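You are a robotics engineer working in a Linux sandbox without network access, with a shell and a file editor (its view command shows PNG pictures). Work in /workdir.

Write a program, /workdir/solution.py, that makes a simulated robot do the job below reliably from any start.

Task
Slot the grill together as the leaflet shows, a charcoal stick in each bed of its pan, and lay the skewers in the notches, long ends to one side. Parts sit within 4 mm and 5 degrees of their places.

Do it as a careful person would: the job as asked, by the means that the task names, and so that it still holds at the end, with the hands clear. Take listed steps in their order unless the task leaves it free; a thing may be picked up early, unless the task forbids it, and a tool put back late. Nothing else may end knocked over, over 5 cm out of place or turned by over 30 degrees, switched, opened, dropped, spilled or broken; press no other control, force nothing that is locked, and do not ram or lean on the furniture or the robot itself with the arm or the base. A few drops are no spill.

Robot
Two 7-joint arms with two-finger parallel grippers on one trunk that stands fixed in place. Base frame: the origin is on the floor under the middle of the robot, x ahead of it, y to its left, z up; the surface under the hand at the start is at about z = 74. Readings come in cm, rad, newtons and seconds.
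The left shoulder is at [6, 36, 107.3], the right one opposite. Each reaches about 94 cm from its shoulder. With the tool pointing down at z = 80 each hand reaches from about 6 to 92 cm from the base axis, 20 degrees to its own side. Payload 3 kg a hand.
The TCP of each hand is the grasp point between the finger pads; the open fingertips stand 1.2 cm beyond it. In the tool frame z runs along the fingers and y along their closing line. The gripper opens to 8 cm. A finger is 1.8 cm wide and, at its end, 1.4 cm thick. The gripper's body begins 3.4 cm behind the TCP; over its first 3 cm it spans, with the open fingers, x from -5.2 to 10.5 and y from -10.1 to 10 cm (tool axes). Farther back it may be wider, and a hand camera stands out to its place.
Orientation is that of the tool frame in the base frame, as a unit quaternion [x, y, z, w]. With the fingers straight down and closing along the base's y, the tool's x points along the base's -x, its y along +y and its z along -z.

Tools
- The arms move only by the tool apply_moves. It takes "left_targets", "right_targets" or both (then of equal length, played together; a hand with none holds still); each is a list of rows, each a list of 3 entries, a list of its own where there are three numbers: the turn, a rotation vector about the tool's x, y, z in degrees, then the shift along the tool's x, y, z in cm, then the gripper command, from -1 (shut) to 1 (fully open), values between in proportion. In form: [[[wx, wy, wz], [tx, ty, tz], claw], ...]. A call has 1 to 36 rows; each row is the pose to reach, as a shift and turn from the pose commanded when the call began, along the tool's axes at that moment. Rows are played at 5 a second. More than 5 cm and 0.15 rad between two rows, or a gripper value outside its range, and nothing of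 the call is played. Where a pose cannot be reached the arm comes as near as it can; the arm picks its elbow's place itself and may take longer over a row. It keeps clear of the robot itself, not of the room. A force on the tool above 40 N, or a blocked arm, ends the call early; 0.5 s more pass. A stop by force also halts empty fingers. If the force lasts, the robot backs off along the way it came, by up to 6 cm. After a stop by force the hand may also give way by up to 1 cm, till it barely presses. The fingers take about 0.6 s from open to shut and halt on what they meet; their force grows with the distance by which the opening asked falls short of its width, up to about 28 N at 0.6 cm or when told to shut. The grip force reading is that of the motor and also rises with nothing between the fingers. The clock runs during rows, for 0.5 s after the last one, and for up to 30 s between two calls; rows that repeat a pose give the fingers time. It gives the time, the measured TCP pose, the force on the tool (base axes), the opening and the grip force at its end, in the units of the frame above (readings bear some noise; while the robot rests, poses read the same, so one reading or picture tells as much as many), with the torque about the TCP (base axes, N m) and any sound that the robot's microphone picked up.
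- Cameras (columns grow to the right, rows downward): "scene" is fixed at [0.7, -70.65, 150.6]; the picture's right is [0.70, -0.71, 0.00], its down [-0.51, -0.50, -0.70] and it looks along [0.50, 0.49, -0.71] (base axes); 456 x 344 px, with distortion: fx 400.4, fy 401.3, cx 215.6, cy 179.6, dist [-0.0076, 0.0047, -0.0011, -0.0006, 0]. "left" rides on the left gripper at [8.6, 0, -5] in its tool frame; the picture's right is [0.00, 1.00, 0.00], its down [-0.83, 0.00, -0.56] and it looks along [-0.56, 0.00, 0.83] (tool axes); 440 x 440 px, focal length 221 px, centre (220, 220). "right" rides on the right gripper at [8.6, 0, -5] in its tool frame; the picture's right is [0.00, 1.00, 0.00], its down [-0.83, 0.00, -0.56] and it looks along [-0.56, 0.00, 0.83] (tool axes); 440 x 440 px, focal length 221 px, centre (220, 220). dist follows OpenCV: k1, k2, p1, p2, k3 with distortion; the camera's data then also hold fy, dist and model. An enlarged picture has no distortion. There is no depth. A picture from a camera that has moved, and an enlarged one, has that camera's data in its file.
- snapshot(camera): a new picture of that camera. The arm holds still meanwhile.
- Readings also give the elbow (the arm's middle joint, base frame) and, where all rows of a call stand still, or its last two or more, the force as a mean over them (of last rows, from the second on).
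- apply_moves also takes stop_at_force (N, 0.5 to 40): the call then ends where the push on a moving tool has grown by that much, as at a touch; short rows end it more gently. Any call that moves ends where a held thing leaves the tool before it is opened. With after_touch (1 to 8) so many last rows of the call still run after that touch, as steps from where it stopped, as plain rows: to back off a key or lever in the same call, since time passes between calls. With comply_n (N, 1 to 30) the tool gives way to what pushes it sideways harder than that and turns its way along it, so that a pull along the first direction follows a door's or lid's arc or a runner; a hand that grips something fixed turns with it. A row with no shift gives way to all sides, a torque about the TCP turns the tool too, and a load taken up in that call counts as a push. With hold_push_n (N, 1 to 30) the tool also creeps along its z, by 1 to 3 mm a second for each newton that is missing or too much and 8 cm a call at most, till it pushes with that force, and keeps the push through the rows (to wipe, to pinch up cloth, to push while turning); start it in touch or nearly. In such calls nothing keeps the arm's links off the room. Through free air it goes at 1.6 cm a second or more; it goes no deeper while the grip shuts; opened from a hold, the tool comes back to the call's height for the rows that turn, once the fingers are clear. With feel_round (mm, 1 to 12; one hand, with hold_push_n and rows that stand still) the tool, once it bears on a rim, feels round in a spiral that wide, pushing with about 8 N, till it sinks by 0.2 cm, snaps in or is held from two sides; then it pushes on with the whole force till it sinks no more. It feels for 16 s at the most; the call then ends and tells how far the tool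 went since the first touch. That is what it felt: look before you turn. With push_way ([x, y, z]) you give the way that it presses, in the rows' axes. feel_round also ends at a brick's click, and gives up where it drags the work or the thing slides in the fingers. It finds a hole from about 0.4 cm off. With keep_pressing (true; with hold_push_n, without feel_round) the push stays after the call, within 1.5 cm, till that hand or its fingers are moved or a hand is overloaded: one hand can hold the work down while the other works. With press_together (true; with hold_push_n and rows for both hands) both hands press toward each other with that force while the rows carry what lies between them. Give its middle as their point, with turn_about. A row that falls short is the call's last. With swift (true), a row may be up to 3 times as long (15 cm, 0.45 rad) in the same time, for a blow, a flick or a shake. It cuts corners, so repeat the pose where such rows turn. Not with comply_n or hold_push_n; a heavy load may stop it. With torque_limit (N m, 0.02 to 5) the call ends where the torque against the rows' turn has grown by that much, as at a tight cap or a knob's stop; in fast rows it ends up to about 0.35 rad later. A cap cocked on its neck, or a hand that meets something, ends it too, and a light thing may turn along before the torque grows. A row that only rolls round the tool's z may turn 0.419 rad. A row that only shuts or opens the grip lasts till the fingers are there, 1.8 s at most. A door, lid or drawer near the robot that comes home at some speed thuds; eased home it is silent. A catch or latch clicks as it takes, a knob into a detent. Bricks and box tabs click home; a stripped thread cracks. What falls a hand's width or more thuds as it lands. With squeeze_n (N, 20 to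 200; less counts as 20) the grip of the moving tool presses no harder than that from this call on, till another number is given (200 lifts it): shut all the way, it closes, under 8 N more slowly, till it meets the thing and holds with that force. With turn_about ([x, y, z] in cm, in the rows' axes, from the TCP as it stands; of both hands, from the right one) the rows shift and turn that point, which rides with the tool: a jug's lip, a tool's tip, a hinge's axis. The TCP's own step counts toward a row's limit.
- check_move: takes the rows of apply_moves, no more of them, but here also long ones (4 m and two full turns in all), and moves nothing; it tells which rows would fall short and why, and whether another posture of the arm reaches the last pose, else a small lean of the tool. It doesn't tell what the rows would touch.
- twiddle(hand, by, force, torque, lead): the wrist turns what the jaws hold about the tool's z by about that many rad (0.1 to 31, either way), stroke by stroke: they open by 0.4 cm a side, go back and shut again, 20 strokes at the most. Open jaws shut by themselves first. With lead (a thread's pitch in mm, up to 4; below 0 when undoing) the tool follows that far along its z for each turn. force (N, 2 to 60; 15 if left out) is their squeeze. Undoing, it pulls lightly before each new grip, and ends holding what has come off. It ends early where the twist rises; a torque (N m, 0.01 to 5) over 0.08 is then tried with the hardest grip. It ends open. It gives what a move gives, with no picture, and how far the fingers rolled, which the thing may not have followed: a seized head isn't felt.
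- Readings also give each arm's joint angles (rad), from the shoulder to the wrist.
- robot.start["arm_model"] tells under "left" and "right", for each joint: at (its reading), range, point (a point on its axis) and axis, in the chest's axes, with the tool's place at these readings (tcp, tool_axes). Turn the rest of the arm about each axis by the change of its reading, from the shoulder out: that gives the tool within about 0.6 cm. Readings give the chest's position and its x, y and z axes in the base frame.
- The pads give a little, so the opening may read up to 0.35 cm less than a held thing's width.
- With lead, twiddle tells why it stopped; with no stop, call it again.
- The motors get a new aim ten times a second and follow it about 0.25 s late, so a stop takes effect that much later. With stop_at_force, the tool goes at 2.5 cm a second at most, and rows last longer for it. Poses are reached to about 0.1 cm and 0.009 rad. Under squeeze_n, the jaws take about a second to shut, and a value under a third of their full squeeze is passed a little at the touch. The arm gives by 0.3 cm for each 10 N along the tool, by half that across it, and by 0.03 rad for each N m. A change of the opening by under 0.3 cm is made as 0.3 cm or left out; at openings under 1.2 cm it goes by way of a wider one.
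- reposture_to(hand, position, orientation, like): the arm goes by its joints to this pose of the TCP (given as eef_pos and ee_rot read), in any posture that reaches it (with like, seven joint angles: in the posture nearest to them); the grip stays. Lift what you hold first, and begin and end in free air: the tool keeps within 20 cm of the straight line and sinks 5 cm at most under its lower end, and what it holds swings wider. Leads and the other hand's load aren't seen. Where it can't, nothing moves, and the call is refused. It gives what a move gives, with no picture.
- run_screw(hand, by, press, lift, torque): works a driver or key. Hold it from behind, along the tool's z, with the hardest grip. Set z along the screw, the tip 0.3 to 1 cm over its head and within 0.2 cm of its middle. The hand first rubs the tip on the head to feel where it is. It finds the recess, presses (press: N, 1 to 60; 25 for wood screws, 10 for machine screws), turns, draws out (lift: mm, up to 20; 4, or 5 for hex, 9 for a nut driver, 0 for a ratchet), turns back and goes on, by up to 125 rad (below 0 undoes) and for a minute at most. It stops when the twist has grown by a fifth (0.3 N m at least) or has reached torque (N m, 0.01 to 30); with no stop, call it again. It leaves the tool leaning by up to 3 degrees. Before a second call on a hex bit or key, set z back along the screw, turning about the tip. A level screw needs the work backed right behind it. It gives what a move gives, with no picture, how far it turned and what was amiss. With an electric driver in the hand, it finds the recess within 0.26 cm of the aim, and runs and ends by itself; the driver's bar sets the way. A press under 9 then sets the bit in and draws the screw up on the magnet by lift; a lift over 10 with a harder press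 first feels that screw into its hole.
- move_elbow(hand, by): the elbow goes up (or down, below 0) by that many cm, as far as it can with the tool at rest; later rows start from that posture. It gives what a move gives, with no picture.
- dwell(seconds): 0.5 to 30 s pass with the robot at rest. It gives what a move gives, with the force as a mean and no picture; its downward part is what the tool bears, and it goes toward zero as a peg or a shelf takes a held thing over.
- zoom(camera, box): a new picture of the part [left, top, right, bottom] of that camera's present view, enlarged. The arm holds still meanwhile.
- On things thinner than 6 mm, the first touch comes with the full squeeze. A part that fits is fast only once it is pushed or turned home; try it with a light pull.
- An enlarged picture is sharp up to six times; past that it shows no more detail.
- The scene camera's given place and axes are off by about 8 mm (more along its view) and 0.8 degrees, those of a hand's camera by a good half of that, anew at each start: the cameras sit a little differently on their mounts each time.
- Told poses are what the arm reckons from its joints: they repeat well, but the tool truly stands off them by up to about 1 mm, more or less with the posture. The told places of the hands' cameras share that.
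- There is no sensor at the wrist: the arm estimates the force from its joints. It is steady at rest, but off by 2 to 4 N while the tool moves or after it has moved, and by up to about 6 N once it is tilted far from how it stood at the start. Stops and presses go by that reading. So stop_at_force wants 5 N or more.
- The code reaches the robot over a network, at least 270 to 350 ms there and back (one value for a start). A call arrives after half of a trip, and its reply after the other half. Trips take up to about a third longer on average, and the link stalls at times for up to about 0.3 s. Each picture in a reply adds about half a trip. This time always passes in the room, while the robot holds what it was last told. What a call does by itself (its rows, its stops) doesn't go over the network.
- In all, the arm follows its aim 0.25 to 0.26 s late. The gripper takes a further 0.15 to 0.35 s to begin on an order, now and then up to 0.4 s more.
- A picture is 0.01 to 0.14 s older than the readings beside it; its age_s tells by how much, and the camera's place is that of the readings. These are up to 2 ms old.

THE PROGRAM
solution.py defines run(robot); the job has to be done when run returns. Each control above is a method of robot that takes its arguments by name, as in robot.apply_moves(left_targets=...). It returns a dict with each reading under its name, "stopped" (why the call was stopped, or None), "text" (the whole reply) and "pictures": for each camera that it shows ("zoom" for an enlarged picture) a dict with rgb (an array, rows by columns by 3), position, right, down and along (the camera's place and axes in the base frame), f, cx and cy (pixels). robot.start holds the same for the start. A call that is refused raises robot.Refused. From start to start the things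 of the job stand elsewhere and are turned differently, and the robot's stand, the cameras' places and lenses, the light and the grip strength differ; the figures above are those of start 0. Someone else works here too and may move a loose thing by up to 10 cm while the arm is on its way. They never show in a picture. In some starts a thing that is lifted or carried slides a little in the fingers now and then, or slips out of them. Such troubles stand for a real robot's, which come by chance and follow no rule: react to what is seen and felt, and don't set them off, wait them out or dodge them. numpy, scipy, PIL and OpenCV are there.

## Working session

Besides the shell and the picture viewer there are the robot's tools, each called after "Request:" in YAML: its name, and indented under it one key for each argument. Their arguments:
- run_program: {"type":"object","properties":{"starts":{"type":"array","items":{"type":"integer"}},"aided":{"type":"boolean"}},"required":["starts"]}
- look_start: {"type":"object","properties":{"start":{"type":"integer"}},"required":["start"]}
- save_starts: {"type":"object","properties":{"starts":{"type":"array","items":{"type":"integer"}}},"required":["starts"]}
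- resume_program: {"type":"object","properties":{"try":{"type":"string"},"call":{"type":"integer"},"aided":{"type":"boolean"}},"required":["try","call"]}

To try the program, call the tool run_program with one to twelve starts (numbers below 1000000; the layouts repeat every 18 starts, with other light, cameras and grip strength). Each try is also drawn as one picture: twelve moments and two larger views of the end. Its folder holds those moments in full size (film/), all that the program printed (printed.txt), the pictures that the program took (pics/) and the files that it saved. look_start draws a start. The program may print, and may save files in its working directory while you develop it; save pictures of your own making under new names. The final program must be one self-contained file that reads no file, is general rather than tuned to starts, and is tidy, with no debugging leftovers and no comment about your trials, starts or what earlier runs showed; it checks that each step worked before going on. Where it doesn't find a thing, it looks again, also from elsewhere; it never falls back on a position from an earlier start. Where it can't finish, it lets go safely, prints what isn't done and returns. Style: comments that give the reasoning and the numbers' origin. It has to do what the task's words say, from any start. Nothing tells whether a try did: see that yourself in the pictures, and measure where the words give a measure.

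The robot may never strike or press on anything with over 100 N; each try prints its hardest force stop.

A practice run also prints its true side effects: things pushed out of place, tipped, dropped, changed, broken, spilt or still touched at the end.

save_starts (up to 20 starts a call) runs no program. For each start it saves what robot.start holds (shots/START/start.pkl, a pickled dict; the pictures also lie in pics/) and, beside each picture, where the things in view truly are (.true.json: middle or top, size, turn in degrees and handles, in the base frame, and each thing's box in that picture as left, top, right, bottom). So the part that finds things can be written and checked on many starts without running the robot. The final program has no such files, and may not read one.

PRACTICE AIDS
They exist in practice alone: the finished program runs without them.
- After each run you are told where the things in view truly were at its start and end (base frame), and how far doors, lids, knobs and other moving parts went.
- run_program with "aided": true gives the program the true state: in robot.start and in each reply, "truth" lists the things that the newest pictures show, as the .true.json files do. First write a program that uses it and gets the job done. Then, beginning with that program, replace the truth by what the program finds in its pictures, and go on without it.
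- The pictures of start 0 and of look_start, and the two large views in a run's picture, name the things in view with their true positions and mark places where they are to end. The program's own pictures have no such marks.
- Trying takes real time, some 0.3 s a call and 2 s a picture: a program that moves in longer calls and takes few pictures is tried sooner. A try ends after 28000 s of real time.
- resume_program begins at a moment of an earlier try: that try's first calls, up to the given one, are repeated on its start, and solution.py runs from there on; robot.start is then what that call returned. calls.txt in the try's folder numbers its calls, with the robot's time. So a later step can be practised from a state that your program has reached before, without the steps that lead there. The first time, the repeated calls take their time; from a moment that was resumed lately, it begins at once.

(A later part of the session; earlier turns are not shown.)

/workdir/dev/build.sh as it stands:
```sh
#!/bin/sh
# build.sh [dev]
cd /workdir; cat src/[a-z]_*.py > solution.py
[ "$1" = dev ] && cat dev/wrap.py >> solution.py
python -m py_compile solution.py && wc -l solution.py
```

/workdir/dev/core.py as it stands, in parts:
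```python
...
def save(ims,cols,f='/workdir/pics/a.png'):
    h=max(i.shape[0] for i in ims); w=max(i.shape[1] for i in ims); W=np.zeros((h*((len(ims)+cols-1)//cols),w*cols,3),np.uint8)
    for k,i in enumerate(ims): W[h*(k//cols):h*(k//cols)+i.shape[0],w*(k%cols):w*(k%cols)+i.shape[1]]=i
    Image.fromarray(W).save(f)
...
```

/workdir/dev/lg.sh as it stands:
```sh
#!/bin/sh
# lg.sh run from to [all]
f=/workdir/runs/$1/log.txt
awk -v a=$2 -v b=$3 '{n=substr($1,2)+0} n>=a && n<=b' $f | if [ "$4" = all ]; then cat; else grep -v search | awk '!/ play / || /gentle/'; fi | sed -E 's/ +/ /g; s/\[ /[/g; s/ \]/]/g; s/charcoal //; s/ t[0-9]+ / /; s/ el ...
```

```bash
cd /workdir && dev/lg.sh 038_start60 84 125 all | grep -vE "fit .* 8 |search" | cut -c1-135 | head -40
```

```text
#84 play l 20 [61.58 6.1 92.] y177.8 off 0.07 0.4 op 1.78 F [-0.7, 2.3, 0.5] 
#85 play l 3 [61.58 6.1 89.7] y177.8 off 0.07 0.4 op 1.78 F [0.8, 3.5, 0.8] 
#86 fit end plate 1 [61.59 6.3 74.71] y-2.6 step [0. 0.28 0.01 0.96 0. -0.38] sup 0.88 err [-0.01 0.05 -0.09]
#87 play l 3 [61.59 6.13 89.68] y177.4 off 0.03 0.2 op 1.78 F [0.5, 2.6, 1.7] 
#88 play l 22 [61.59 6.22 81.71] y177.4 off 0.08 0.2 op 1.78 F [0.3, 2.2, 1.8]
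#89 play l 2 [61.59 6.22 81.71] y177.4 off 0.06 0.3 op 0.3 F [0.3, 1.1, 1.7] 
#90 play l 4 [61.59 6.22 85.71] y177.4 off 0.06 0.2 op 0.3 F [0.6, 2.4, -1.9] 
#91 play l 3 [61.59 6.22 88.21] y177.4 off 0.01 0.2 op 0.3 F [1.1, 0.4, -3.1] 
#92 play l 19 [58. -14.95 88.21] y90.6 off 0.08 0.5 op 0.3 F [0.3, 2.0, -2.8] 
#93 play l 3 [58. -14.95 87.12] y90.6 off 0.03 0.4 op 0.3 F [1.2, 2.0, -0.6] 
#94 play r 26 [73.91 -24.13 95.58] y-30.0 off 0.12 0.2 op 7.99 F [3.3, -0.6, 1.4] 
#95 fit base 1 [70.43 -14.84 73.96] y-179.3 step [0.07 0.01 -0.04 -0.01 0. 0.14] sup 0.88 err [-0.07 -0.14 -0.04]
#96 fit base 1 [70.5 -14.84 74.02] y-179.3 step [-0.07 0 0.02 0.03 0.02 -0.05] sup 0.86 err [0 -0.14 0.02]
#96 fit end plate 1 [57.96 -14.99 80.16] y-89.4 step [-0.05 -0.01 0.03 -0.16 0.27 0.07] sup 0.79 err [-0.01 -0.1 -0.04]
#97 play l 3 [57.92 -15.01 87.14] y90.6 off 0.10 0.4 op 0.3 F [0.1, 1.7, -1.0] 
#98 play l 14 [57.92 -15.01 82.57] y90.6 off 0.03 0.4 op 0.3 F [-0.8, 1.7, -1.5]
#99 fit base 1 [70.51 -14.82 73.99] y-179.3 step [-0.08 -0.02 -0.01 0. 0.03 -0.03] sup 0.89 err [0.01 -0.12 -0.01]
#99 fit end plate 1 [57.93 -14.96 75.61] y-89.3 step [-0.04 0. 0.02 0.5 0.37 -0.05] sup 0.79 err [-0.01 -0.09 -0.09]
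#100 play l 2 [57.92 -15.01 82.57] y90.6 off 0.02 0.4 op 1.48 F [-1.1, 1.9, 0.7] 
#101 play l 5 [57.9 -14.97 90.57] y90.6 off 0.07 0.4 op 1.48 F [0.5, 1.3, -0.8] 
#102 fit base 1 [70.5 -14.83 73.98] y-179.4 step [-0.07 -0.01 -0.02 -0.03 0.04 -0.11] sup 0.86 err [0 -0.13 -0.02]
#102 fit end plate 1 [57.86 -14.93 75.53] y-89.3 step [-0.06 -0.07 -0.04 -0.57 0.53 -0.04] sup 0.82 err [-0.08 -0.08 -0.07]
#102 PLAN right pan cost 0.1 from [48.73 -13.67 73.88] y-94.4 to [70.43 -14.84 80.46] y-179.3 grip [0. -3.85 -2.5 0 0 -180.] 0.5s
#102 TROUBLE the left arm has no free way
#103 play l 7 [57.9 -14.97 102.57] y90.6 off 0.07 0.3 op 1.48 F [2.5, 2.4, 0.6] 
#104 play r 7 [73.98 -24.21 107.84] y-29.9 off 0.15 0.3 op 1.96 F [0.3, -0.7, 2.4] 
#105 play r 26 [32.75 -60.25 108.27] y-135.0 off 0.30 0.3 op 1.96 F [0.9, -1.7, 1.6] 
#106 play l 21 [51.01 30. 109.94] y180.0 off 0.06 0.1 op 1.48 F [1.2, 0.8, 0.2] 
#108 play l 9 [71.01 28. 109.94] y180.0 off 0.10 0.3 op 7.99 F [0.1, 1.0, 0.4] 
#110 play l 12 [58.37 2. 109.36] y-180.0 off 0.14 0.7 op 7.99 F [1.5, 3.1, -0.4] 
#112 play l 31 [32.75 60.25 108.27] y135.0 off 0.30 0.5 op 7.99 F [0.7, 2.5, 0.4] 
#114 play r 16 [51.01 -30. 109.94] y-180.0 off 0.09 0.2 op 1.96 F [0.8, -0.2, 0.6] 
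#116 play r 9 [71.01 -28. 109.94] y-180.0 off 0.24 0.2 op 7.99 F [0.6, -2.0, 1.5] 
#118 play r 12 [58.37 -2. 109.36] y180.0 off 0.14 0.4 op 7.99 F [1.8, -1.5, -0.6] 
#120 play r 31 [32.75 -60.25 108.27] y-135.0 off 0.20 0.1 op 7.99 F [0.7, -1.6, 2.3] 
#121 SEARCH3 pan [48.72 -13.7 73.82] y85.5 up [0. 0. 1.] merit 1.71 err [-0.18 0. -0.18] 1.6s
#121 PLAN right pan cost 0.8 from [48.74 -13.69 73.88] y-94.4 to [70.39 -14.79 80.4] y-179.3 grip [0. -3.85 -2.5 7.85 0. -179.83] 0.6s
#122 play r 16 [51.01 -30. 109.94] y-180.0 off 0.28 0.3 op 7.99 F [0.3, -1.7, 0.4] 
#123 REPOSTURE right [0.234, -0.147, -0.106, 2.128, 0.017, 1.414, 0.12] [50.97 -29.85 109.74] y-179.8
#124 play r 19 [44.95 -12.69 92.] y-94.4 off 0.17 0.7 op 2.04 F [1.0, -1.8, 2.4] 
```

```bash
cd /workdir && dev/build.sh && cp solution.py dev/final_039.py && grep -nE "open\(|pickle|truth|start[0-9]|TODO|debug" solution.py; python -m pyflakes solution.py 2>&1 | head; awk 'length>100' solution.py | wc -l
```

```text
2069 solution.py
python3.13: No module named pyflakes
0
```

Request:
run_program:
  starts: [100,101,102,103,104,105]

```text
start 100: the program ran to its end; ended at 1373 s after 521 calls; force stops 0; side effects: none; picture: runs/039_start100/film.png
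truly, at the start (base frame, cm): grill base middle [63.6, -10.2, 76.0], turned -85.0 degrees; grill end plate middle [68.3, 14.2, 79.8], turned -94.0 degrees; notched side plate middle [68.9, 22.2, 78.6], turned -4.0 degrees; grill end plate middle [68.0, 10.2, 79.8], turned -94.0 degrees; notched side plate middle [68.6, 18.2, 78.6], turned -4.0 degrees; charcoal pan middle [47.2, -5.9, 75.2], turned -87.0 degrees; charcoal stick middle [44.8, 21.7, 75.5], turned 124.0 degrees; charcoal stick middle [43.3, 12.6, 75.5], turned -109.0 degrees; charcoal stick middle [53.8, 36.5, 75.5], turned 133.0 degrees; charcoal stick middle [79.9, 32.8, 75.5], turned 177.0 degrees; pork skewer middle [49.2, -45.6, 76.1], turned 0.0 degrees; pork skewer middle [53.5, -45.6, 76.1], turned 0.0 degrees; pork skewer middle [42.6, -40.7, 75.1], turned -174.0 degrees; pork skewer middle [62.1, -45.5, 76.1], turned 0.0 degrees; pork skewer middle [66.4, -45.5, 76.1], turned 0.0 degrees; pork skewer middle [79.7, -14.5, 75.1], turned -173.0 degrees
truly, at the end (base frame, cm): grill base middle [63.6, -10.2, 76.0], turned -85.0 degrees; grill end plate middle [62.6, 2.3, 80.6], turned -85.0 degrees; notched side plate middle [68.1, -9.8, 84.4], turned -85.0 degrees; grill end plate middle [64.6, -22.6, 80.6], turned -85.0 degrees; notched side plate middle [59.1, -10.5, 84.4], turned -85.0 degrees; charcoal pan middle [63.6, -10.3, 81.7], turned -85.0 degrees; charcoal stick middle [64.2, -18.5, 82.4], turned 95.0 degrees; charcoal stick middle [63.0, -1.9, 82.4], turned -85.0 degrees; charcoal stick middle [63.4, -7.4, 82.4], turned 95.0 degrees; charcoal stick middle [63.9, -13.1, 82.4], turned 95.0 degrees; pork skewer middle [61.5, -20.6, 87.6], turned -85.0 degrees; pork skewer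 middle [61.2, -17.2, 87.6], turned -85.0 degrees; pork skewer middle [60.0, -7.1, 87.6], turned -85.0 degrees; pork skewer middle [60.9, -13.8, 87.6], turned -85.0 degrees; pork skewer middle [60.6, -10.4, 87.6], turned -85.0 degrees; pork skewer middle [59.6, -0.3, 87.6], turned -85.0 degrees
Trouble: the charcoal stick is not where it should be.
Trouble: the charcoal stick is not where it should be.
Trouble: the charcoal stick is not where it should be.
The grill is built and laid.

start 101: the program ran to its end; ended at 2301 s after 828 calls; force stops 0; side effects: none; picture: runs/039_start101/film.png
truly, at the start (base frame, cm): grill base middle [58.1, -1.1, 76.0], turned -85.0 degrees; grill end plate middle [55.0, 22.7, 79.8], turned -89.0 degrees; notched side plate middle [54.9, 30.7, 78.6], turned 1.0 degrees; grill end plate middle [55.1, 18.7, 79.8], turned -89.0 degrees; notched side plate middle [54.9, 26.7, 78.6], turned 1.0 degrees; charcoal pan middle [40.0, 0.6, 75.2], turned 80.0 degrees; charcoal stick middle [42.8, 38.3, 75.5], turned 110.0 degrees; charcoal stick middle [66.2, 44.2, 75.5], turned -118.0 degrees; charcoal stick middle [33.8, 41.1, 75.5], turned 134.0 degrees; charcoal stick middle [53.1, 38.5, 75.5], turned 99.0 degrees; pork skewer middle [41.4, -30.9, 76.1], turned -2.0 degrees; pork skewer middle [45.7, -31.0, 76.1], turned -2.0 degrees; pork skewer middle [50.0, -31.2, 76.1], turned -2.0 degrees; pork skewer middle [54.3, -31.3, 76.1], turned -2.0 degrees; pork skewer middle [58.6, -31.5, 76.1], turned -2.0 degrees; pork skewer middle [62.9, -31.6, 76.1], turned -2.0 degrees
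truly, at the end (base frame, cm): grill base middle [58.1, -1.1, 76.0], turned -85.0 degrees; grill end plate middle [56.8, 11.4, 80.6], turned -85.0 degrees; notched side plate middle [53.5, -1.5, 84.4], turned -84.0 degrees; grill end plate middle [59.2, -13.5, 80.6], turned -85.0 degrees; notched side plate middle [62.5, -0.6, 84.4], turned -84.0 degrees; charcoal pan middle [57.9, -1.1, 81.7], turned 96.0 degrees; charcoal stick middle [57.3, 7.1, 82.4], turned 95.0 degrees; charcoal stick middle [58.9, -9.4, 82.4], turned -84.0 degrees; charcoal stick middle [58.0, -4.0, 82.4], turned 96.0 degrees; charcoal stick middle [57.7, 1.4, 82.4], turned 95.0 degrees; pork skewer middle [55.5, -8.1, 87.6], turned -84.0 degrees; pork skewer middle [54.6, 2.0, 87.6], turned -84.0 degrees; pork skewer middle [54.1, 8.8, 87.6], turned -84.0 degrees; pork skewer middle [54.2, 5.4, 87.6], turned -84.0 degrees; pork skewer middle [55.9, -11.5, 87.6], turned 64.0 degrees; pork skewer middle [54.9, -1.4, 87.6], turned -84.0 degrees
Trouble: the charcoal stick is not where it should be.
Trouble: the charcoal stick is not where it should be.
Trouble: the charcoal stick is not where it should be.
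Trouble: the skewer slipped out of the fingers.
Trouble: the skewer slipped out of the fingers.
Trouble: the left arm fell short (out of reach).
Trouble: the skewer slipped out of the fingers.
Trouble: the hand met something on its way to the skewer.
Trouble: the skewer slipped out of the fingers.
Trouble: the hand met something on its way to the skewer.
The grill is built and laid.

start 102: the program ran to its end; ended at 1683 s after 622 calls; force stops 0; side effects: none; picture: runs/039_start102/film.png
truly, at the start (base frame, cm): grill base middle [55.5, 2.5, 76.0], turned -88.0 degrees; grill end plate middle [44.6, 30.2, 79.8], turned -92.0 degrees; notched side plate middle [45.0, 38.2, 78.6], turned -2.0 degrees; grill end plate middle [44.4, 26.2, 79.8], turned -92.0 degrees; notched side plate middle [44.8, 34.2, 78.6], turned -2.0 degrees; charcoal pan middle [39.9, 6.8, 75.2], turned -87.0 degrees; charcoal stick middle [36.1, 47.6, 75.5], turned -116.0 degrees; charcoal stick middle [73.6, 25.5, 75.5], turned 76.0 degrees; charcoal stick middle [52.7, 49.8, 75.5], turned 85.0 degrees; charcoal stick middle [68.6, 50.4, 75.5], turned 95.0 degrees; pork skewer middle [41.9, -26.0, 76.1], turned -3.0 degrees; pork skewer middle [46.2, -26.3, 76.1], turned -3.0 degrees; pork skewer middle [50.5, -26.5, 76.1], turned -3.0 degrees; pork skewer middle [54.8, -26.7, 76.1], turned -3.0 degrees; pork skewer middle [59.1, -27.0, 76.1], turned -3.0 degrees; pork skewer middle [65.4, -28.5, 76.1], turned -175.0 degrees
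truly, at the end (base frame, cm): grill base middle [55.5, 2.5, 76.0], turned -88.0 degrees; grill end plate middle [55.1, 15.0, 80.6], turned -88.0 degrees; notched side plate middle [51.0, 2.3, 84.4], turned -88.0 degrees; grill end plate middle [56.0, -9.9, 80.6], turned -88.0 degrees; notched side plate middle [60.1, 2.8, 84.4], turned -88.0 degrees; charcoal pan middle [55.5, 2.6, 81.7], turned -88.0 degrees; charcoal stick middle [55.2, 10.9, 82.4], turned -87.0 degrees; charcoal stick middle [56.0, -5.8, 82.4], turned 92.0 degrees; charcoal stick middle [55.4, 5.4, 82.4], turned 92.0 degrees; charcoal stick middle [55.6, -0.3, 82.4], turned 93.0 degrees; pork skewer middle [52.7, -4.4, 87.6], turned 93.0 degrees; pork skewer middle [52.0, 12.6, 87.6], turned -87.0 degrees; pork skewer middle [52.2, 9.2, 87.6], turned -87.0 degrees; pork skewer middle [52.3, 5.8, 87.6], turned -87.0 degrees; pork skewer middle [52.7, -1.0, 87.6], turned 96.0 degrees; pork skewer middle [52.5, 2.4, 87.6], turned -87.0 degrees
Trouble: the left arm fell short (stopped in row 4 (left hand): the held thing left the tool; the commanded pose is now the measured one).
Trouble: the skewer slipped out of the fingers.
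Trouble: the hand met something on its way to the skewer.
The grill is built and laid.

start 103: the program ran to its end; ended at 1074 s after 434 calls; force stops 0; side effects: none; picture: runs/039_start103/film.png
truly, at the start (base frame, cm): grill base middle [65.5, -15.0, 76.0], turned -90.0 degrees; grill end plate middle [60.0, 10.0, 79.8], turned -90.0 degrees; notched side plate middle [60.0, 18.0, 78.6], turned 0.0 degrees; grill end plate middle [60.0, 6.0, 79.8], turned -90.0 degrees; notched side plate middle [60.0, 14.0, 78.6], turned 0.0 degrees; charcoal pan middle [49.0, -15.0, 75.2], turned -90.0 degrees; charcoal stick middle [71.2, 5.2, 75.5], turned 12.0 degrees; charcoal stick middle [74.7, 32.0, 75.5], turned -116.0 degrees; charcoal stick middle [45.2, 25.1, 75.5], turned -51.0 degrees; charcoal stick middle [60.3, 32.9, 75.5], turned 77.0 degrees; pork skewer middle [40.1, -42.9, 75.1], turned 20.0 degrees; pork skewer middle [50.9, -45.1, 76.1], turned 0.0 degrees; pork skewer middle [55.2, -45.1, 76.1], turned 0.0 degrees; pork skewer middle [59.5, -45.1, 76.1], turned 0.0 degrees; pork skewer middle [63.8, -45.1, 76.1], turned 0.0 degrees; pork skewer middle [68.1, -45.1, 76.1], turned 0.0 degrees
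truly, at the end (base frame, cm): grill base middle [71.7, -14.9, 76.0], turned -90.0 degrees; grill end plate middle [71.5, -2.4, 80.6], turned -90.0 degrees; notched side plate middle [67.1, -14.9, 84.4], turned -90.0 degrees; grill end plate middle [71.7, -27.4, 80.6], turned -90.0 degrees; notched side plate middle [76.1, -14.8, 84.4], turned -90.0 degrees; charcoal pan middle [71.7, -14.9, 81.7], turned -90.0 degrees; charcoal stick middle [71.6, -23.3, 82.4], turned -90.0 degrees; charcoal stick middle [71.6, -17.7, 82.4], turned -90.0 degrees; charcoal stick middle [71.6, -6.5, 82.4], turned -90.0 degrees; charcoal stick middle [71.6, -12.1, 82.4], turned 90.0 degrees; pork skewer middle [68.5, -21.7, 87.6], turned 91.0 degrees; pork skewer middle [68.5, -18.3, 87.6], turned -89.0 degrees; pork skewer middle [68.5, -14.9, 87.6], turned -89.0 degrees; pork skewer middle [68.5, -4.7, 87.6], turned -89.0 degrees; pork skewer middle [68.4, -11.5, 87.6], turned -89.0 degrees; pork skewer middle [68.4, -8.1, 87.6], turned -89.0 degrees
The grill is built and laid.

start 104: the program ran to its end; ended at 1139 s after 417 calls; force stops 0; side effects: none; picture: runs/039_start104/film.png
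truly, at the start (base frame, cm): grill base middle [54.1, -11.2, 76.0], turned -91.0 degrees; grill end plate middle [49.0, 14.5, 79.8], turned -90.0 degrees; notched side plate middle [49.0, 22.5, 78.6], turned 0.0 degrees; grill end plate middle [49.0, 10.5, 79.8], turned -90.0 degrees; notched side plate middle [49.0, 18.5, 78.6], turned 0.0 degrees; charcoal pan middle [39.0, -9.7, 75.2], turned -89.0 degrees; charcoal stick middle [32.0, 33.7, 75.5], turned 89.0 degrees; charcoal stick middle [51.7, 34.7, 75.5], turned 47.0 degrees; charcoal stick middle [35.3, 12.6, 75.5], turned -146.0 degrees; charcoal stick middle [72.1, 27.1, 75.5], turned -33.0 degrees; pork skewer middle [35.0, -42.2, 76.1], turned 6.0 degrees; pork skewer middle [39.3, -41.8, 76.1], turned 6.0 degrees; pork skewer middle [43.6, -41.4, 76.1], turned 6.0 degrees; pork skewer middle [67.6, -28.5, 75.1], turned 176.0 degrees; pork skewer middle [51.9, -42.6, 76.1], turned 8.0 degrees; pork skewer middle [56.4, -40.1, 76.1], turned 6.0 degrees
truly, at the end (base frame, cm): grill base middle [54.1, -11.2, 76.0], turned -91.0 degrees; grill end plate middle [54.4, 1.3, 80.6], turned -91.0 degrees; notched side plate middle [49.7, -11.1, 84.4], turned -91.0 degrees; grill end plate middle [53.8, -23.7, 80.6], turned -91.0 degrees; notched side plate middle [58.6, -11.4, 84.4], turned -91.0 degrees; charcoal pan middle [54.1, -11.1, 81.7], turned -92.0 degrees; charcoal stick middle [54.3, -8.4, 82.4], turned 89.0 degrees; charcoal stick middle [54.1, -13.9, 82.4], turned 89.0 degrees; charcoal stick middle [54.4, -2.6, 82.4], turned -92.0 degrees; charcoal stick middle [54.0, -19.5, 82.4], turned -92.0 degrees; pork skewer middle [50.9, -18.0, 87.6], turned -92.0 degrees; pork skewer middle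 [50.9, -14.6, 87.6], turned -92.0 degrees; pork skewer middle [51.1, -11.2, 87.6], turned -92.0 degrees; pork skewer middle [50.6, -21.3, 87.6], turned -92.0 degrees; pork skewer middle [51.3, -1.0, 87.6], turned -92.0 degrees; pork skewer middle [51.1, -7.8, 87.6], turned -92.0 degrees
The grill is built and laid.

start 105: the program ran to its end; ended at 1384 s after 542 calls; force stops 0; side effects: none; picture: runs/039_start105/film.png
truly, at the start (base frame, cm): grill base middle [73.3, 1.8, 76.0], turned -94.0 degrees; grill end plate middle [67.6, 25.9, 79.8], turned -94.0 degrees; notched side plate middle [68.2, 33.9, 78.6], turned -4.0 degrees; grill end plate middle [67.3, 21.9, 79.8], turned -94.0 degrees; notched side plate middle [67.9, 29.9, 78.6], turned -4.0 degrees; charcoal pan middle [55.7, 0.4, 75.2], turned -106.0 degrees; charcoal stick middle [58.2, 43.8, 75.5], turned 65.0 degrees; charcoal stick middle [92.6, 18.0, 75.5], turned 123.0 degrees; charcoal stick middle [93.6, 36.2, 75.5], turned 133.0 degrees; charcoal stick middle [88.3, 47.8, 75.5], turned -2.0 degrees; pork skewer middle [54.9, -31.6, 76.1], turned -2.0 degrees; pork skewer middle [59.2, -31.7, 76.1], turned -2.0 degrees; pork skewer middle [63.5, -31.9, 76.1], turned -2.0 degrees; pork skewer middle [67.8, -32.0, 76.1], turned -2.0 degrees; pork skewer middle [72.1, -32.1, 76.1], turned -2.0 degrees; pork skewer middle [76.4, -32.3, 76.1], turned -2.0 degrees
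truly, at the end (base frame, cm): grill base middle [73.3, 1.8, 76.0], turned -94.0 degrees; grill end plate middle [74.3, 14.2, 80.6], turned -94.0 degrees; notched side plate middle [68.9, 2.1, 84.4], turned -94.0 degrees; grill end plate middle [72.5, -10.7, 80.6], turned -94.0 degrees; notched side plate middle [77.9, 1.4, 84.4], turned -94.0 degrees; charcoal pan middle [73.4, 1.8, 81.7], turned -94.0 degrees; charcoal stick middle [73.2, -1.1, 82.4], turned 86.0 degrees; charcoal stick middle [72.8, -6.6, 82.4], turned -95.0 degrees; charcoal stick middle [73.9, 10.1, 82.4], turned 86.0 degrees; charcoal stick middle [73.6, 4.6, 82.4], turned -95.0 degrees; pork skewer middle [71.0, 12.2, 87.6], turned -94.0 degrees; pork skewer middle [70.6, 8.8, 87.6], turned -94.0 degrees; pork skewer middle [70.0, -1.4, 87.6], turned -94.0 degrees; pork skewer middle [69.7, -4.8, 87.6], turned -94.0 degrees; pork skewer middle [70.1, 2.0, 87.6], turned -94.0 degrees; pork skewer middle [70.4, 5.4, 87.6], turned -94.0 degrees
Trouble: the left arm fell short (stopped in row 6 (left hand): the held thing left the tool; the commanded pose is now the measured one).
Trouble: the skewer slipped out of the fingers.
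The grill is built and laid.
```

```bash
cd /workdir; cmp solution.py dev/final_039.py && echo same; wc -l solution.py; ls runs | tail -12; ls runs/039_start100
```

```text
same
2069 solution.py
038_start60
038_start61
038_start62
038_start63
038_start64
038_start65
039_start100
039_start101
039_start102
039_start103
039_start104
039_start105
calls.txt
film
film.png
pics
printed.txt
solution.py
```

View /workdir/runs/039_start101/film.png

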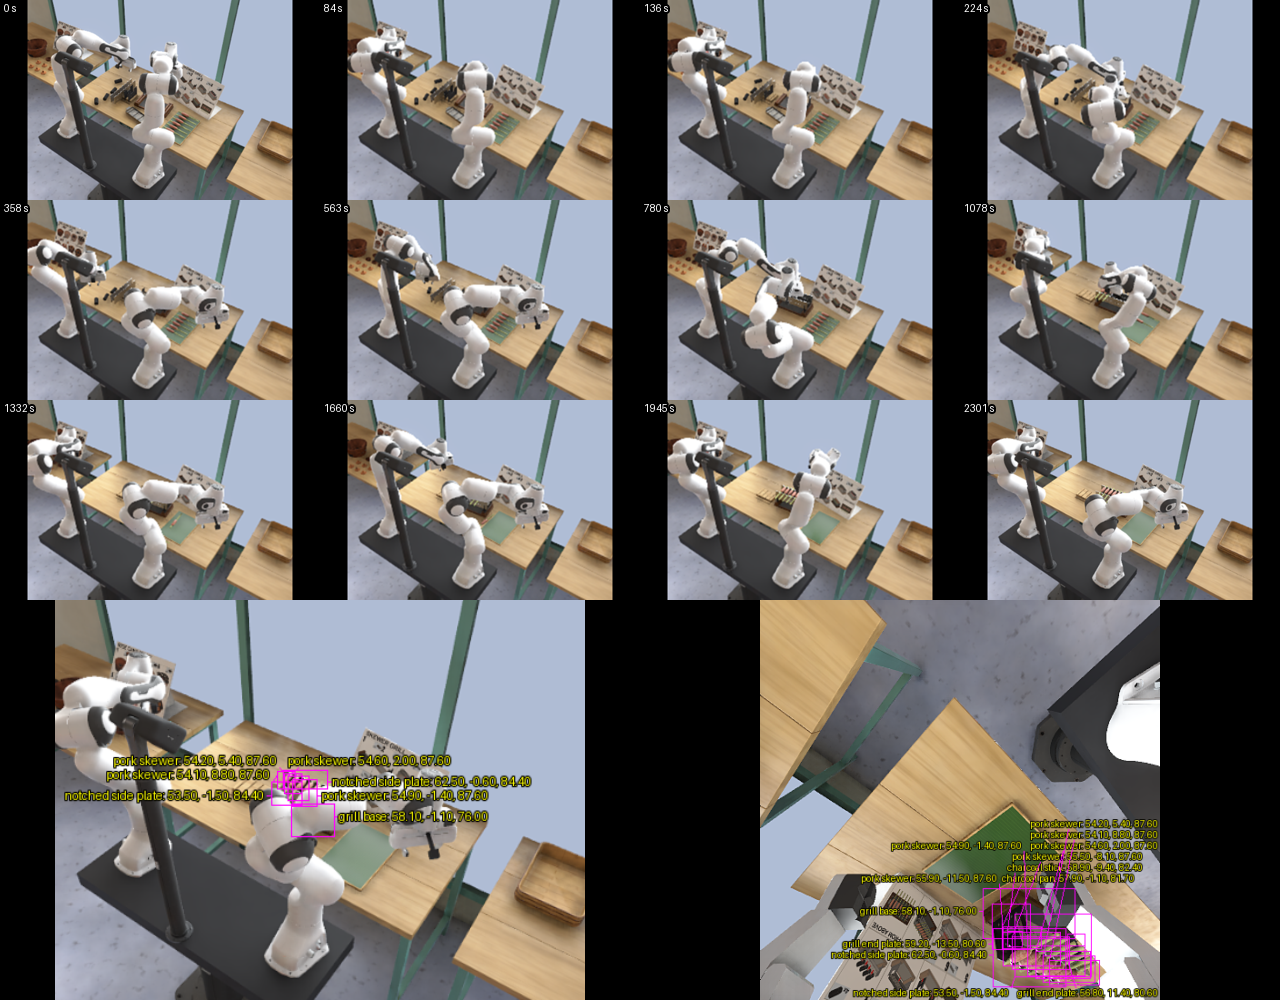

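```bash
cd /workdir; for s in 100 101 102 103 105; do echo == $s; cat runs/039_start$s/printed.txt | cut -c1-220 | head -30; done
```

```text
== 100
Trouble: the charcoal stick is not where it should be.
Trouble: the charcoal stick is not where it should be.
Trouble: the charcoal stick is not where it should be.
The grill is built and laid.
== 101
Trouble: the charcoal stick is not where it should be.
Trouble: the charcoal stick is not where it should be.
Trouble: the charcoal stick is not where it should be.
Trouble: the skewer slipped out of the fingers.
Trouble: the skewer slipped out of the fingers.
Trouble: the left arm fell short (out of reach).
Trouble: the skewer slipped out of the fingers.
Trouble: the hand met something on its way to the skewer.
Trouble: the skewer slipped out of the fingers.
Trouble: the hand met something on its way to the skewer.
The grill is built and laid.
== 102
Trouble: the left arm fell short (stopped in row 4 (left hand): the held thing left the tool; the commanded pose is now the measured one).
Trouble: the skewer slipped out of the fingers.
Trouble: the hand met something on its way to the skewer.
The grill is built and laid.
== 103
The grill is built and laid.
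== 105
Trouble: the left arm fell short (stopped in row 6 (left hand): the held thing left the tool; the commanded pose is now the measured one).
Trouble: the skewer slipped out of the fingers.
The grill is built and laid.
```

```bash
cd /workdir; for s in 100 101 102 103 104 105; do ls runs/039_start$s/pics/*.png | tail -4 | xargs -n1 basename | tr '\n' ' '; echo; done
```

```text
568_right.png 570_right.png 572_right.png 574_right.png 
886_right.png 888_right.png 890_right.png 892_right.png 
674_right.png 676_right.png 678_right.png 680_right.png 
478_right.png 480_right.png 482_right.png 484_right.png 
461_right.png 463_right.png 465_right.png 467_right.png 
593_right.png 595_right.png 597_right.png 599_right.png 
```

```bash
cd /workdir; python - <<'E'
from PIL import Image, ImageDraw
import glob
W=Image.new('RGB',(440*3,440*2))
for i,s in enumerate(range(100,106)):
    f=sorted(glob.glob(f'runs/039_start{s}/pics/*.png'))[-2]
    im=Image.open(f).convert('RGB'); ImageDraw.Draw(im).text((4,4),str(s),fill=(255,255,0))
    W.paste(im,(440*(i%3),440*(i//3)))
W.save('dev/end039.png')
E
```

```text
(no output)
```

View /workdir/dev/end039.png

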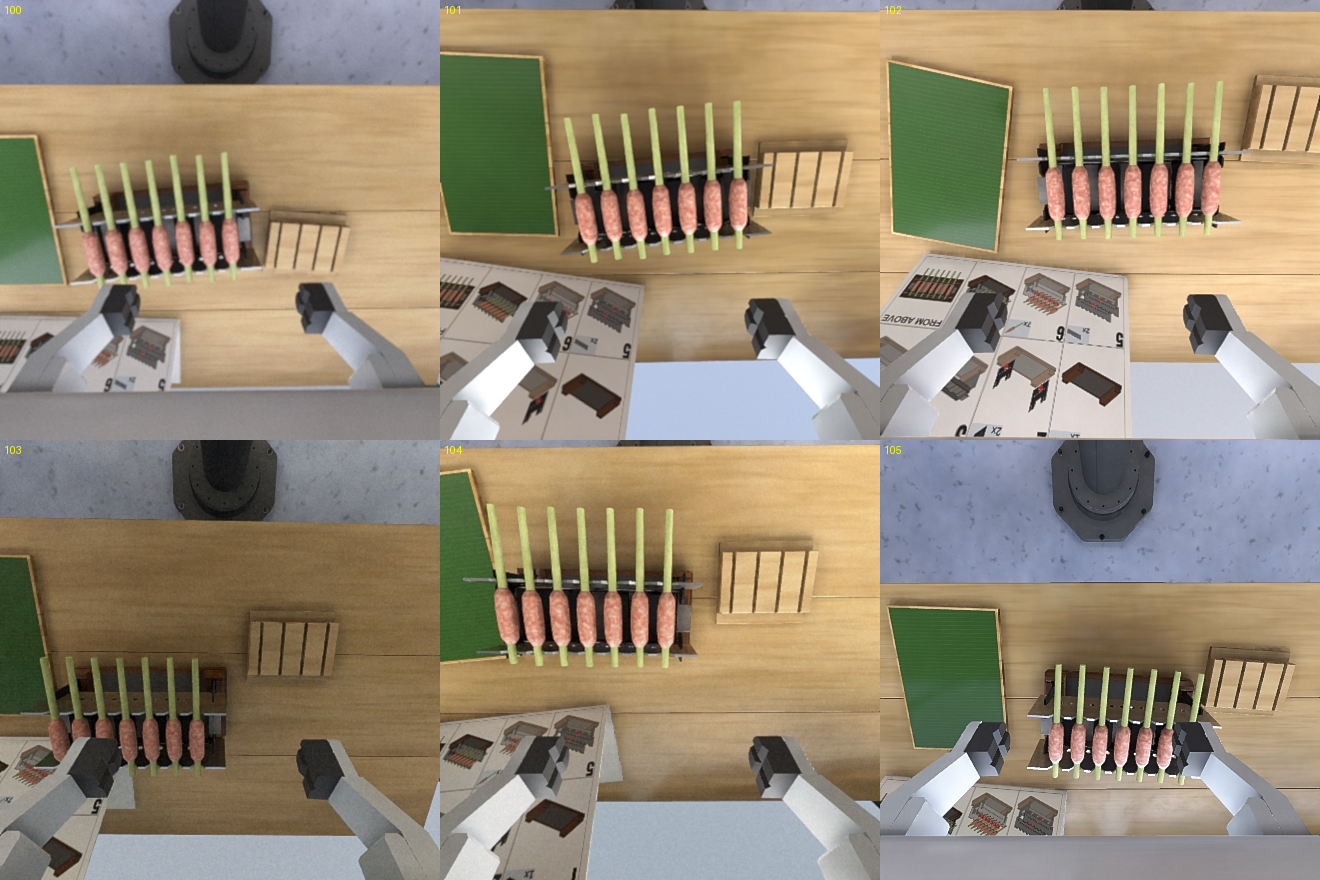

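Request:
run_program:
  starts: [106,107,108,109,110,111]

```text
start 106: the program ran to its end; ended at 1110 s after 429 calls; force stops 0; side effects: none; picture: runs/040_start106/film.png
truly, at the start (base frame, cm): grill base middle [69.2, -6.7, 76.0], turned -88.0 degrees; grill end plate middle [56.8, 16.7, 79.8], turned -91.0 degrees; notched side plate middle [56.9, 24.7, 78.6], turned -1.0 degrees; grill end plate middle [56.8, 12.7, 79.8], turned -91.0 degrees; notched side plate middle [56.9, 20.7, 78.6], turned -1.0 degrees; charcoal pan middle [47.2, -7.7, 75.2], turned 97.0 degrees; charcoal stick middle [58.5, 36.0, 75.5], turned 73.0 degrees; charcoal stick middle [80.0, 32.8, 75.5], turned 97.0 degrees; charcoal stick middle [71.1, 33.7, 75.5], turned 45.0 degrees; charcoal stick middle [85.8, 3.5, 75.5], turned 86.0 degrees; pork skewer middle [40.6, -36.5, 75.3], turned 74.0 degrees; pork skewer middle [49.7, -39.2, 76.1], turned 9.0 degrees; pork skewer middle [53.9, -38.6, 76.1], turned 9.0 degrees; pork skewer middle [58.2, -37.9, 76.1], turned 9.0 degrees; pork skewer middle [62.5, -37.3, 76.1], turned 9.0 degrees; pork skewer middle [66.7, -36.6, 76.1], turned 9.0 degrees
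truly, at the end (base frame, cm): grill base middle [69.2, -6.7, 76.0], turned -88.0 degrees; grill end plate middle [68.9, 5.8, 80.6], turned -88.0 degrees; notched side plate middle [64.7, -6.8, 84.4], turned -88.0 degrees; grill end plate middle [69.6, -19.2, 80.6], turned -88.0 degrees; notched side plate middle [73.7, -6.5, 84.4], turned -88.0 degrees; charcoal pan middle [69.3, -6.7, 81.7], turned 92.0 degrees; charcoal stick middle [69.4, -9.4, 82.4], turned 92.0 degrees; charcoal stick middle [69.6, -15.1, 82.4], turned 92.0 degrees; charcoal stick middle [69.1, 1.7, 82.4], turned 91.0 degrees; charcoal stick middle [69.2, -3.9, 82.4], turned 92.0 degrees; pork skewer middle [66.3, -17.0, 87.6], turned -39.0 degrees; pork skewer middle [66.4, -13.6, 87.6], turned -88.0 degrees; pork skewer middle [66.3, -10.2, 87.6], turned -88.0 degrees; pork skewer middle [65.8, 0.0, 87.6], turned -88.0 degrees; pork skewer middle [66.1, -3.4, 87.6], turned -88.0 degrees; pork skewer middle [65.8, 3.4, 87.6], turned -88.0 degrees
The grill is built and laid.

start 107: the program ran to its end; ended at 1260 s after 477 calls; force stops 0; side effects: none; picture: runs/040_start107/film.png
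truly, at the start (base frame, cm): grill base middle [74.2, -0.3, 76.0], turned -174.0 degrees; grill end plate middle [59.3, 19.3, 79.8], turned -89.0 degrees; notched side plate middle [59.1, 27.3, 78.6], turned 1.0 degrees; grill end plate middle [59.4, 15.3, 79.8], turned -89.0 degrees; notched side plate middle [59.2, 23.3, 78.6], turned 1.0 degrees; charcoal pan middle [62.3, -18.9, 75.2], turned 172.0 degrees; charcoal stick middle [64.8, 38.6, 75.5], turned 154.0 degrees; charcoal stick middle [47.9, -4.6, 75.5], turned -21.0 degrees; charcoal stick middle [84.6, 16.8, 75.5], turned 55.0 degrees; charcoal stick middle [72.4, 15.7, 75.5], turned 117.0 degrees; pork skewer middle [40.8, -41.2, 75.1], turned 13.0 degrees; pork skewer middle [51.1, -43.6, 76.1], turned -1.0 degrees; pork skewer middle [55.4, -43.6, 76.1], turned -1.0 degrees; pork skewer middle [59.7, -43.7, 76.1], turned -1.0 degrees; pork skewer middle [64.0, -43.8, 76.1], turned -1.0 degrees; pork skewer middle [68.3, -43.9, 76.1], turned -1.0 degrees
truly, at the end (base frame, cm): grill base middle [73.3, 2.0, 76.0], turned -124.0 degrees; grill end plate middle [80.2, 12.4, 80.6], turned -124.0 degrees; notched side plate middle [69.5, 4.5, 84.4], turned 56.0 degrees; grill end plate middle [66.3, -8.4, 80.6], turned -124.0 degrees; notched side plate middle [76.9, -0.5, 84.4], turned 56.0 degrees; charcoal pan middle [73.1, 2.1, 81.7], turned 56.0 degrees; charcoal stick middle [71.5, -0.2, 82.4], turned 57.0 degrees; charcoal stick middle [68.5, -4.9, 82.4], turned 57.0 degrees; charcoal stick middle [74.8, 4.5, 82.4], turned -123.0 degrees; charcoal stick middle [77.9, 9.1, 82.4], turned 57.0 degrees; pork skewer middle [76.2, 12.3, 87.6], turned -124.0 degrees; pork skewer middle [74.3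, 9.5, 87.6], turned -124.0 degrees; pork skewer middle [70.6, 3.8, 87.6], turned -124.0 degrees; pork skewer middle [72.5, 6.6, 87.6], turned -124.0 degrees; pork skewer middle [65.0, -4.7, 87.6], turned -124.0 degrees; pork skewer middle [66.8, -1.9, 87.6], turned -124.0 degrees
Trouble: the fingers missed the base.
The grill is built and laid.

start 108: the program ran to its end; ended at 1249 s after 484 calls; force stops 0; side effects: none; picture: runs/040_start108/film.png
truly, at the start (base frame, cm): grill base middle [55.5, -15.0, 76.0], turned -90.0 degrees; grill end plate middle [51.7, 8.4, 79.8], turned -83.0 degrees; notched side plate middle [50.7, 16.3, 78.6], turned 7.0 degrees; grill end plate middle [52.2, 4.4, 79.8], turned -83.0 degrees; notched side plate middle [51.2, 12.3, 78.6], turned 7.0 degrees; charcoal pan middle [40.6, -14.1, 75.2], turned -96.0 degrees; charcoal stick middle [32.0, 13.5, 75.5], turned 11.0 degrees; charcoal stick middle [60.0, 35.5, 75.5], turned -92.0 degrees; charcoal stick middle [53.6, 24.1, 75.5], turned -108.0 degrees; charcoal stick middle [76.9, 0.3, 75.5], turned 138.0 degrees; pork skewer middle [35.0, -48.5, 76.1], turned -3.0 degrees; pork skewer middle [53.4, -33.1, 75.1], turned -90.0 degrees; pork skewer middle [43.5, -49.0, 76.1], turned -3.0 degrees; pork skewer middle [29.6, -17.8, 75.1], turned 171.0 degrees; pork skewer middle [52.1, -49.5, 76.1], turned -3.0 degrees; pork skewer middle [56.4, -49.7, 76.1], turned -3.0 degrees
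truly, at the end (base frame, cm): grill base middle [55.5, -15.0, 76.0], turned -90.0 degrees; grill end plate middle [55.5, -2.5, 80.6], turned -90.0 degrees; notched side plate middle [51.0, -15.0, 84.4], turned -90.0 degrees; grill end plate middle [55.5, -27.5, 80.6], turned -90.0 degrees; notched side plate middle [60.0, -15.0, 84.4], turned -90.0 degrees; charcoal pan middle [55.5, -15.1, 81.7], turned -90.0 degrees; charcoal stick middle [55.6, -6.7, 82.4], turned -91.0 degrees; charcoal stick middle [55.5, -23.6, 82.4], turned -90.0 degrees; charcoal stick middle [55.6, -12.3, 82.4], turned -90.0 degrees; charcoal stick middle [55.6, -17.8, 82.4], turned 90.0 degrees; pork skewer middle [52.5, -21.8, 87.6], turned -90.0 degrees; pork skewer middle [52.5, -4.8, 87.6], turned -90.0 degrees; pork skewer middle [52.5, -8.2, 87.6], turned -90.0 degrees; pork skewer middle [52.5, -25.2, 87.6], turned -90.0 degrees; pork skewer middle [52.6, -15.0, 87.6], turned -90.0 degrees; pork skewer middle [52.5, -18.4, 87.6], turned -90.0 degrees
Trouble: the skewer slipped out of the fingers.
The grill is built and laid.

start 109: the program ran to its end; ended at 1035 s after 403 calls; force stops 0; side effects: none; picture: runs/040_start109/film.png
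truly, at the start (base frame, cm): grill base middle [67.6, -4.0, 76.0], turned -85.0 degrees; grill end plate middle [57.5, 20.7, 79.8], turned -86.0 degrees; notched side plate middle [56.9, 28.7, 78.6], turned 4.0 degrees; grill end plate middle [57.8, 16.7, 79.8], turned -86.0 degrees; notched side plate middle [57.2, 24.7, 78.6], turned 4.0 degrees; charcoal pan middle [47.3, -1.7, 75.2], turned -107.0 degrees; charcoal stick middle [82.9, 39.3, 75.5], turned 84.0 degrees; charcoal stick middle [86.3, 5.7, 75.5], turned -47.0 degrees; charcoal stick middle [46.6, 39.2, 75.5], turned -47.0 degrees; charcoal stick middle [78.3, 17.7, 75.5], turned 18.0 degrees; pork skewer middle [45.1, -36.9, 76.1], turned 4.0 degrees; pork skewer middle [49.3, -36.6, 76.1], turned 4.0 degrees; pork skewer middle [53.6, -36.2, 76.1], turned 4.0 degrees; pork skewer middle [57.9, -35.9, 76.1], turned 4.0 degrees; pork skewer middle [62.2, -35.6, 76.1], turned 4.0 degrees; pork skewer middle [66.5, -35.3, 76.1], turned 4.0 degrees
truly, at the end (base frame, cm): grill base middle [67.6, -4.0, 76.0], turned -85.0 degrees; grill end plate middle [66.6, 8.4, 80.6], turned -85.0 degrees; notched side plate middle [63.2, -4.4, 84.4], turned -85.0 degrees; grill end plate middle [68.7, -16.5, 80.6], turned -85.0 degrees; notched side plate middle [72.1, -3.6, 84.4], turned -85.0 degrees; charcoal pan middle [67.6, -4.0, 81.7], turned -85.0 degrees; charcoal stick middle [67.8, -6.8, 82.4], turned 95.0 degrees; charcoal stick middle [66.8, 4.3, 82.4], turned 95.0 degrees; charcoal stick middle [67.4, -1.3, 82.4], turned -86.0 degrees; charcoal stick middle [68.3, -12.4, 82.4], turned -85.0 degrees; pork skewer middle [64.3, -0.9, 87.6], turned -85.0 degrees; pork skewer middle [64.9, -7.6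, 87.6], turned -85.0 degrees; pork skewer middle [65.0, -11.0, 87.6], turned -85.0 degrees; pork skewer middle [65.3, -14.4, 87.6], turned -85.0 degrees; pork skewer middle [64.6, -4.3, 87.6], turned -85.0 degrees; pork skewer middle [64.1, 2.5, 87.6], turned -85.0 degrees
The grill is built and laid.

start 110: the program ran to its end; ended at 1108 s after 439 calls; force stops 0; side effects: none; picture: runs/040_start110/film.png
truly, at the start (base frame, cm): grill base middle [65.2, -9.0, 76.0], turned -84.0 degrees; grill end plate middle [59.1, 14.7, 79.8], turned -94.0 degrees; notched side plate middle [59.6, 22.7, 78.6], turned -4.0 degrees; grill end plate middle [58.8, 10.7, 79.8], turned -94.0 degrees; notched side plate middle [59.3, 18.7, 78.6], turned -4.0 degrees; charcoal pan middle [48.7, -9.2, 75.2], turned 83.0 degrees; charcoal stick middle [79.3, 30.7, 75.5], turned 45.0 degrees; charcoal stick middle [43.6, 11.1, 75.5], turned -139.0 degrees; charcoal stick middle [57.1, 32.0, 75.5], turned -3.0 degrees; charcoal stick middle [82.3, 18.4, 75.5], turned 13.0 degrees; pork skewer middle [48.0, -39.9, 76.1], turned -5.0 degrees; pork skewer middle [42.2, -38.2, 75.1], turned 178.0 degrees; pork skewer middle [56.5, -40.7, 76.1], turned -5.0 degrees; pork skewer middle [60.8, -41.1, 76.1], turned -5.0 degrees; pork skewer middle [65.1, -41.5, 76.1], turned -5.0 degrees; pork skewer middle [69.4, -41.9, 76.1], turned -5.0 degrees
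truly, at the end (base frame, cm): grill base middle [65.2, -9.0, 76.0], turned -84.0 degrees; grill end plate middle [64.0, 3.4, 80.6], turned -84.0 degrees; notched side plate middle [60.7, -9.5, 84.4], turned -84.0 degrees; grill end plate middle [66.4, -21.5, 80.6], turned -84.0 degrees; notched side plate middle [69.7, -8.6, 84.4], turned -84.0 degrees; charcoal pan middle [65.2, -9.0, 81.7], turned 96.0 degrees; charcoal stick middle [65.5, -11.8, 82.4], turned 96.0 degrees; charcoal stick middle [65.0, -6.2, 82.4], turned -84.0 degrees; charcoal stick middle [66.1, -17.4, 82.4], turned -84.0 degrees; charcoal stick middle [64.4, -0.8, 82.4], turned 96.0 degrees; pork skewer middle [61.1, 0.8, 87.6], turned -84.0 degrees; pork skewer middle [63.2, -19.5, 87.6], turned -84.0 degrees; pork skewer middle [61.8, -6.0, 87.6], turned -84.0 degrees; pork skewer middle [61.4, -2.6, 87.6], turned -84.0 degrees; pork skewer middle [62.4, -12.8, 87.6], turned -84.0 degrees; pork skewer middle [62.2, -9.4, 87.6], turned -84.0 degrees
Trouble: the skewer slipped out of the fingers.
Trouble: the skewer is not where it should be.
The grill is built and laid.

start 111: the program ran to its end; ended at 1096 s after 426 calls; force stops 0; side effects: none; picture: runs/040_start111/film.png
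truly, at the start (base frame, cm): grill base middle [62.7, 3.8, 76.0], turned -91.0 degrees; grill end plate middle [57.0, 33.1, 79.8], turned -105.0 degrees; notched side plate middle [59.2, 40.8, 78.6], turned -15.0 degrees; grill end plate middle [56.0, 29.2, 79.8], turned -105.0 degrees; notched side plate middle [58.1, 36.9, 78.6], turned -15.0 degrees; charcoal pan middle [47.6, 6.2, 75.2], turned -93.0 degrees; charcoal stick middle [43.1, 25.0, 75.5], turned -66.0 degrees; charcoal stick middle [64.7, 55.9, 75.5], turned -164.0 degrees; charcoal stick middle [81.3, 19.0, 75.5], turned 144.0 degrees; charcoal stick middle [70.9, 27.0, 75.5], turned 169.0 degrees; pork skewer middle [42.7, -28.7, 75.2], turned 81.0 degrees; pork skewer middle [51.6, -27.3, 76.1], turned 3.0 degrees; pork skewer middle [55.9, -27.1, 76.1], turned 3.0 degrees; pork skewer middle [60.2, -26.9, 76.1], turned 3.0 degrees; pork skewer middle [64.5, -26.7, 76.1], turned 3.0 degrees; pork skewer middle [68.8, -26.5, 76.1], turned 3.0 degrees
truly, at the end (base frame, cm): grill base middle [62.7, 3.8, 76.0], turned -91.0 degrees; grill end plate middle [62.8, 16.3, 80.6], turned -91.0 degrees; notched side plate middle [58.2, 3.8, 84.4], turned -91.0 degrees; grill end plate middle [62.5, -8.8, 80.6], turned -91.0 degrees; notched side plate middle [67.2, 3.7, 84.4], turned -91.0 degrees; charcoal pan middle [62.7, 3.8, 81.7], turned -91.0 degrees; charcoal stick middle [62.7, 1.1, 82.4], turned -91.0 degrees; charcoal stick middle [62.8, 12.2, 82.4], turned 89.0 degrees; charcoal stick middle [62.8, 6.6, 82.4], turned 90.0 degrees; charcoal stick middle [62.6, -4.6, 82.4], turned 89.0 degrees; pork skewer middle [59.5, -6.4, 87.6], turned 89.0 degrees; pork skewer middle [59.6, 10.6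, 87.6], turned -90.0 degrees; pork skewer middle [59.5, 3.8, 87.6], turned -90.0 degrees; pork skewer middle [59.6, 7.2, 87.6], turned -90.0 degrees; pork skewer middle [59.6, 14.0, 87.6], turned -90.0 degrees; pork skewer middle [59.5, 0.4, 87.6], turned -90.0 degrees
The grill is built and laid.
```

```bash
cd /workdir; python - <<'E'
from PIL import Image, ImageDraw
import glob
W=Image.new('RGB',(440*3,440*2))
for i,s in enumerate(range(106,112)):
    f=sorted(glob.glob(f'runs/040_start{s}/pics/*.png'))[-2]
    im=Image.open(f).convert('RGB'); ImageDraw.Draw(im).text((4,4),str(s),fill=(255,255,0))
    W.paste(im,(440*(i%3),440*(i//3)))
W.save('dev/end040.png')
E
```

```text
(no output)
```

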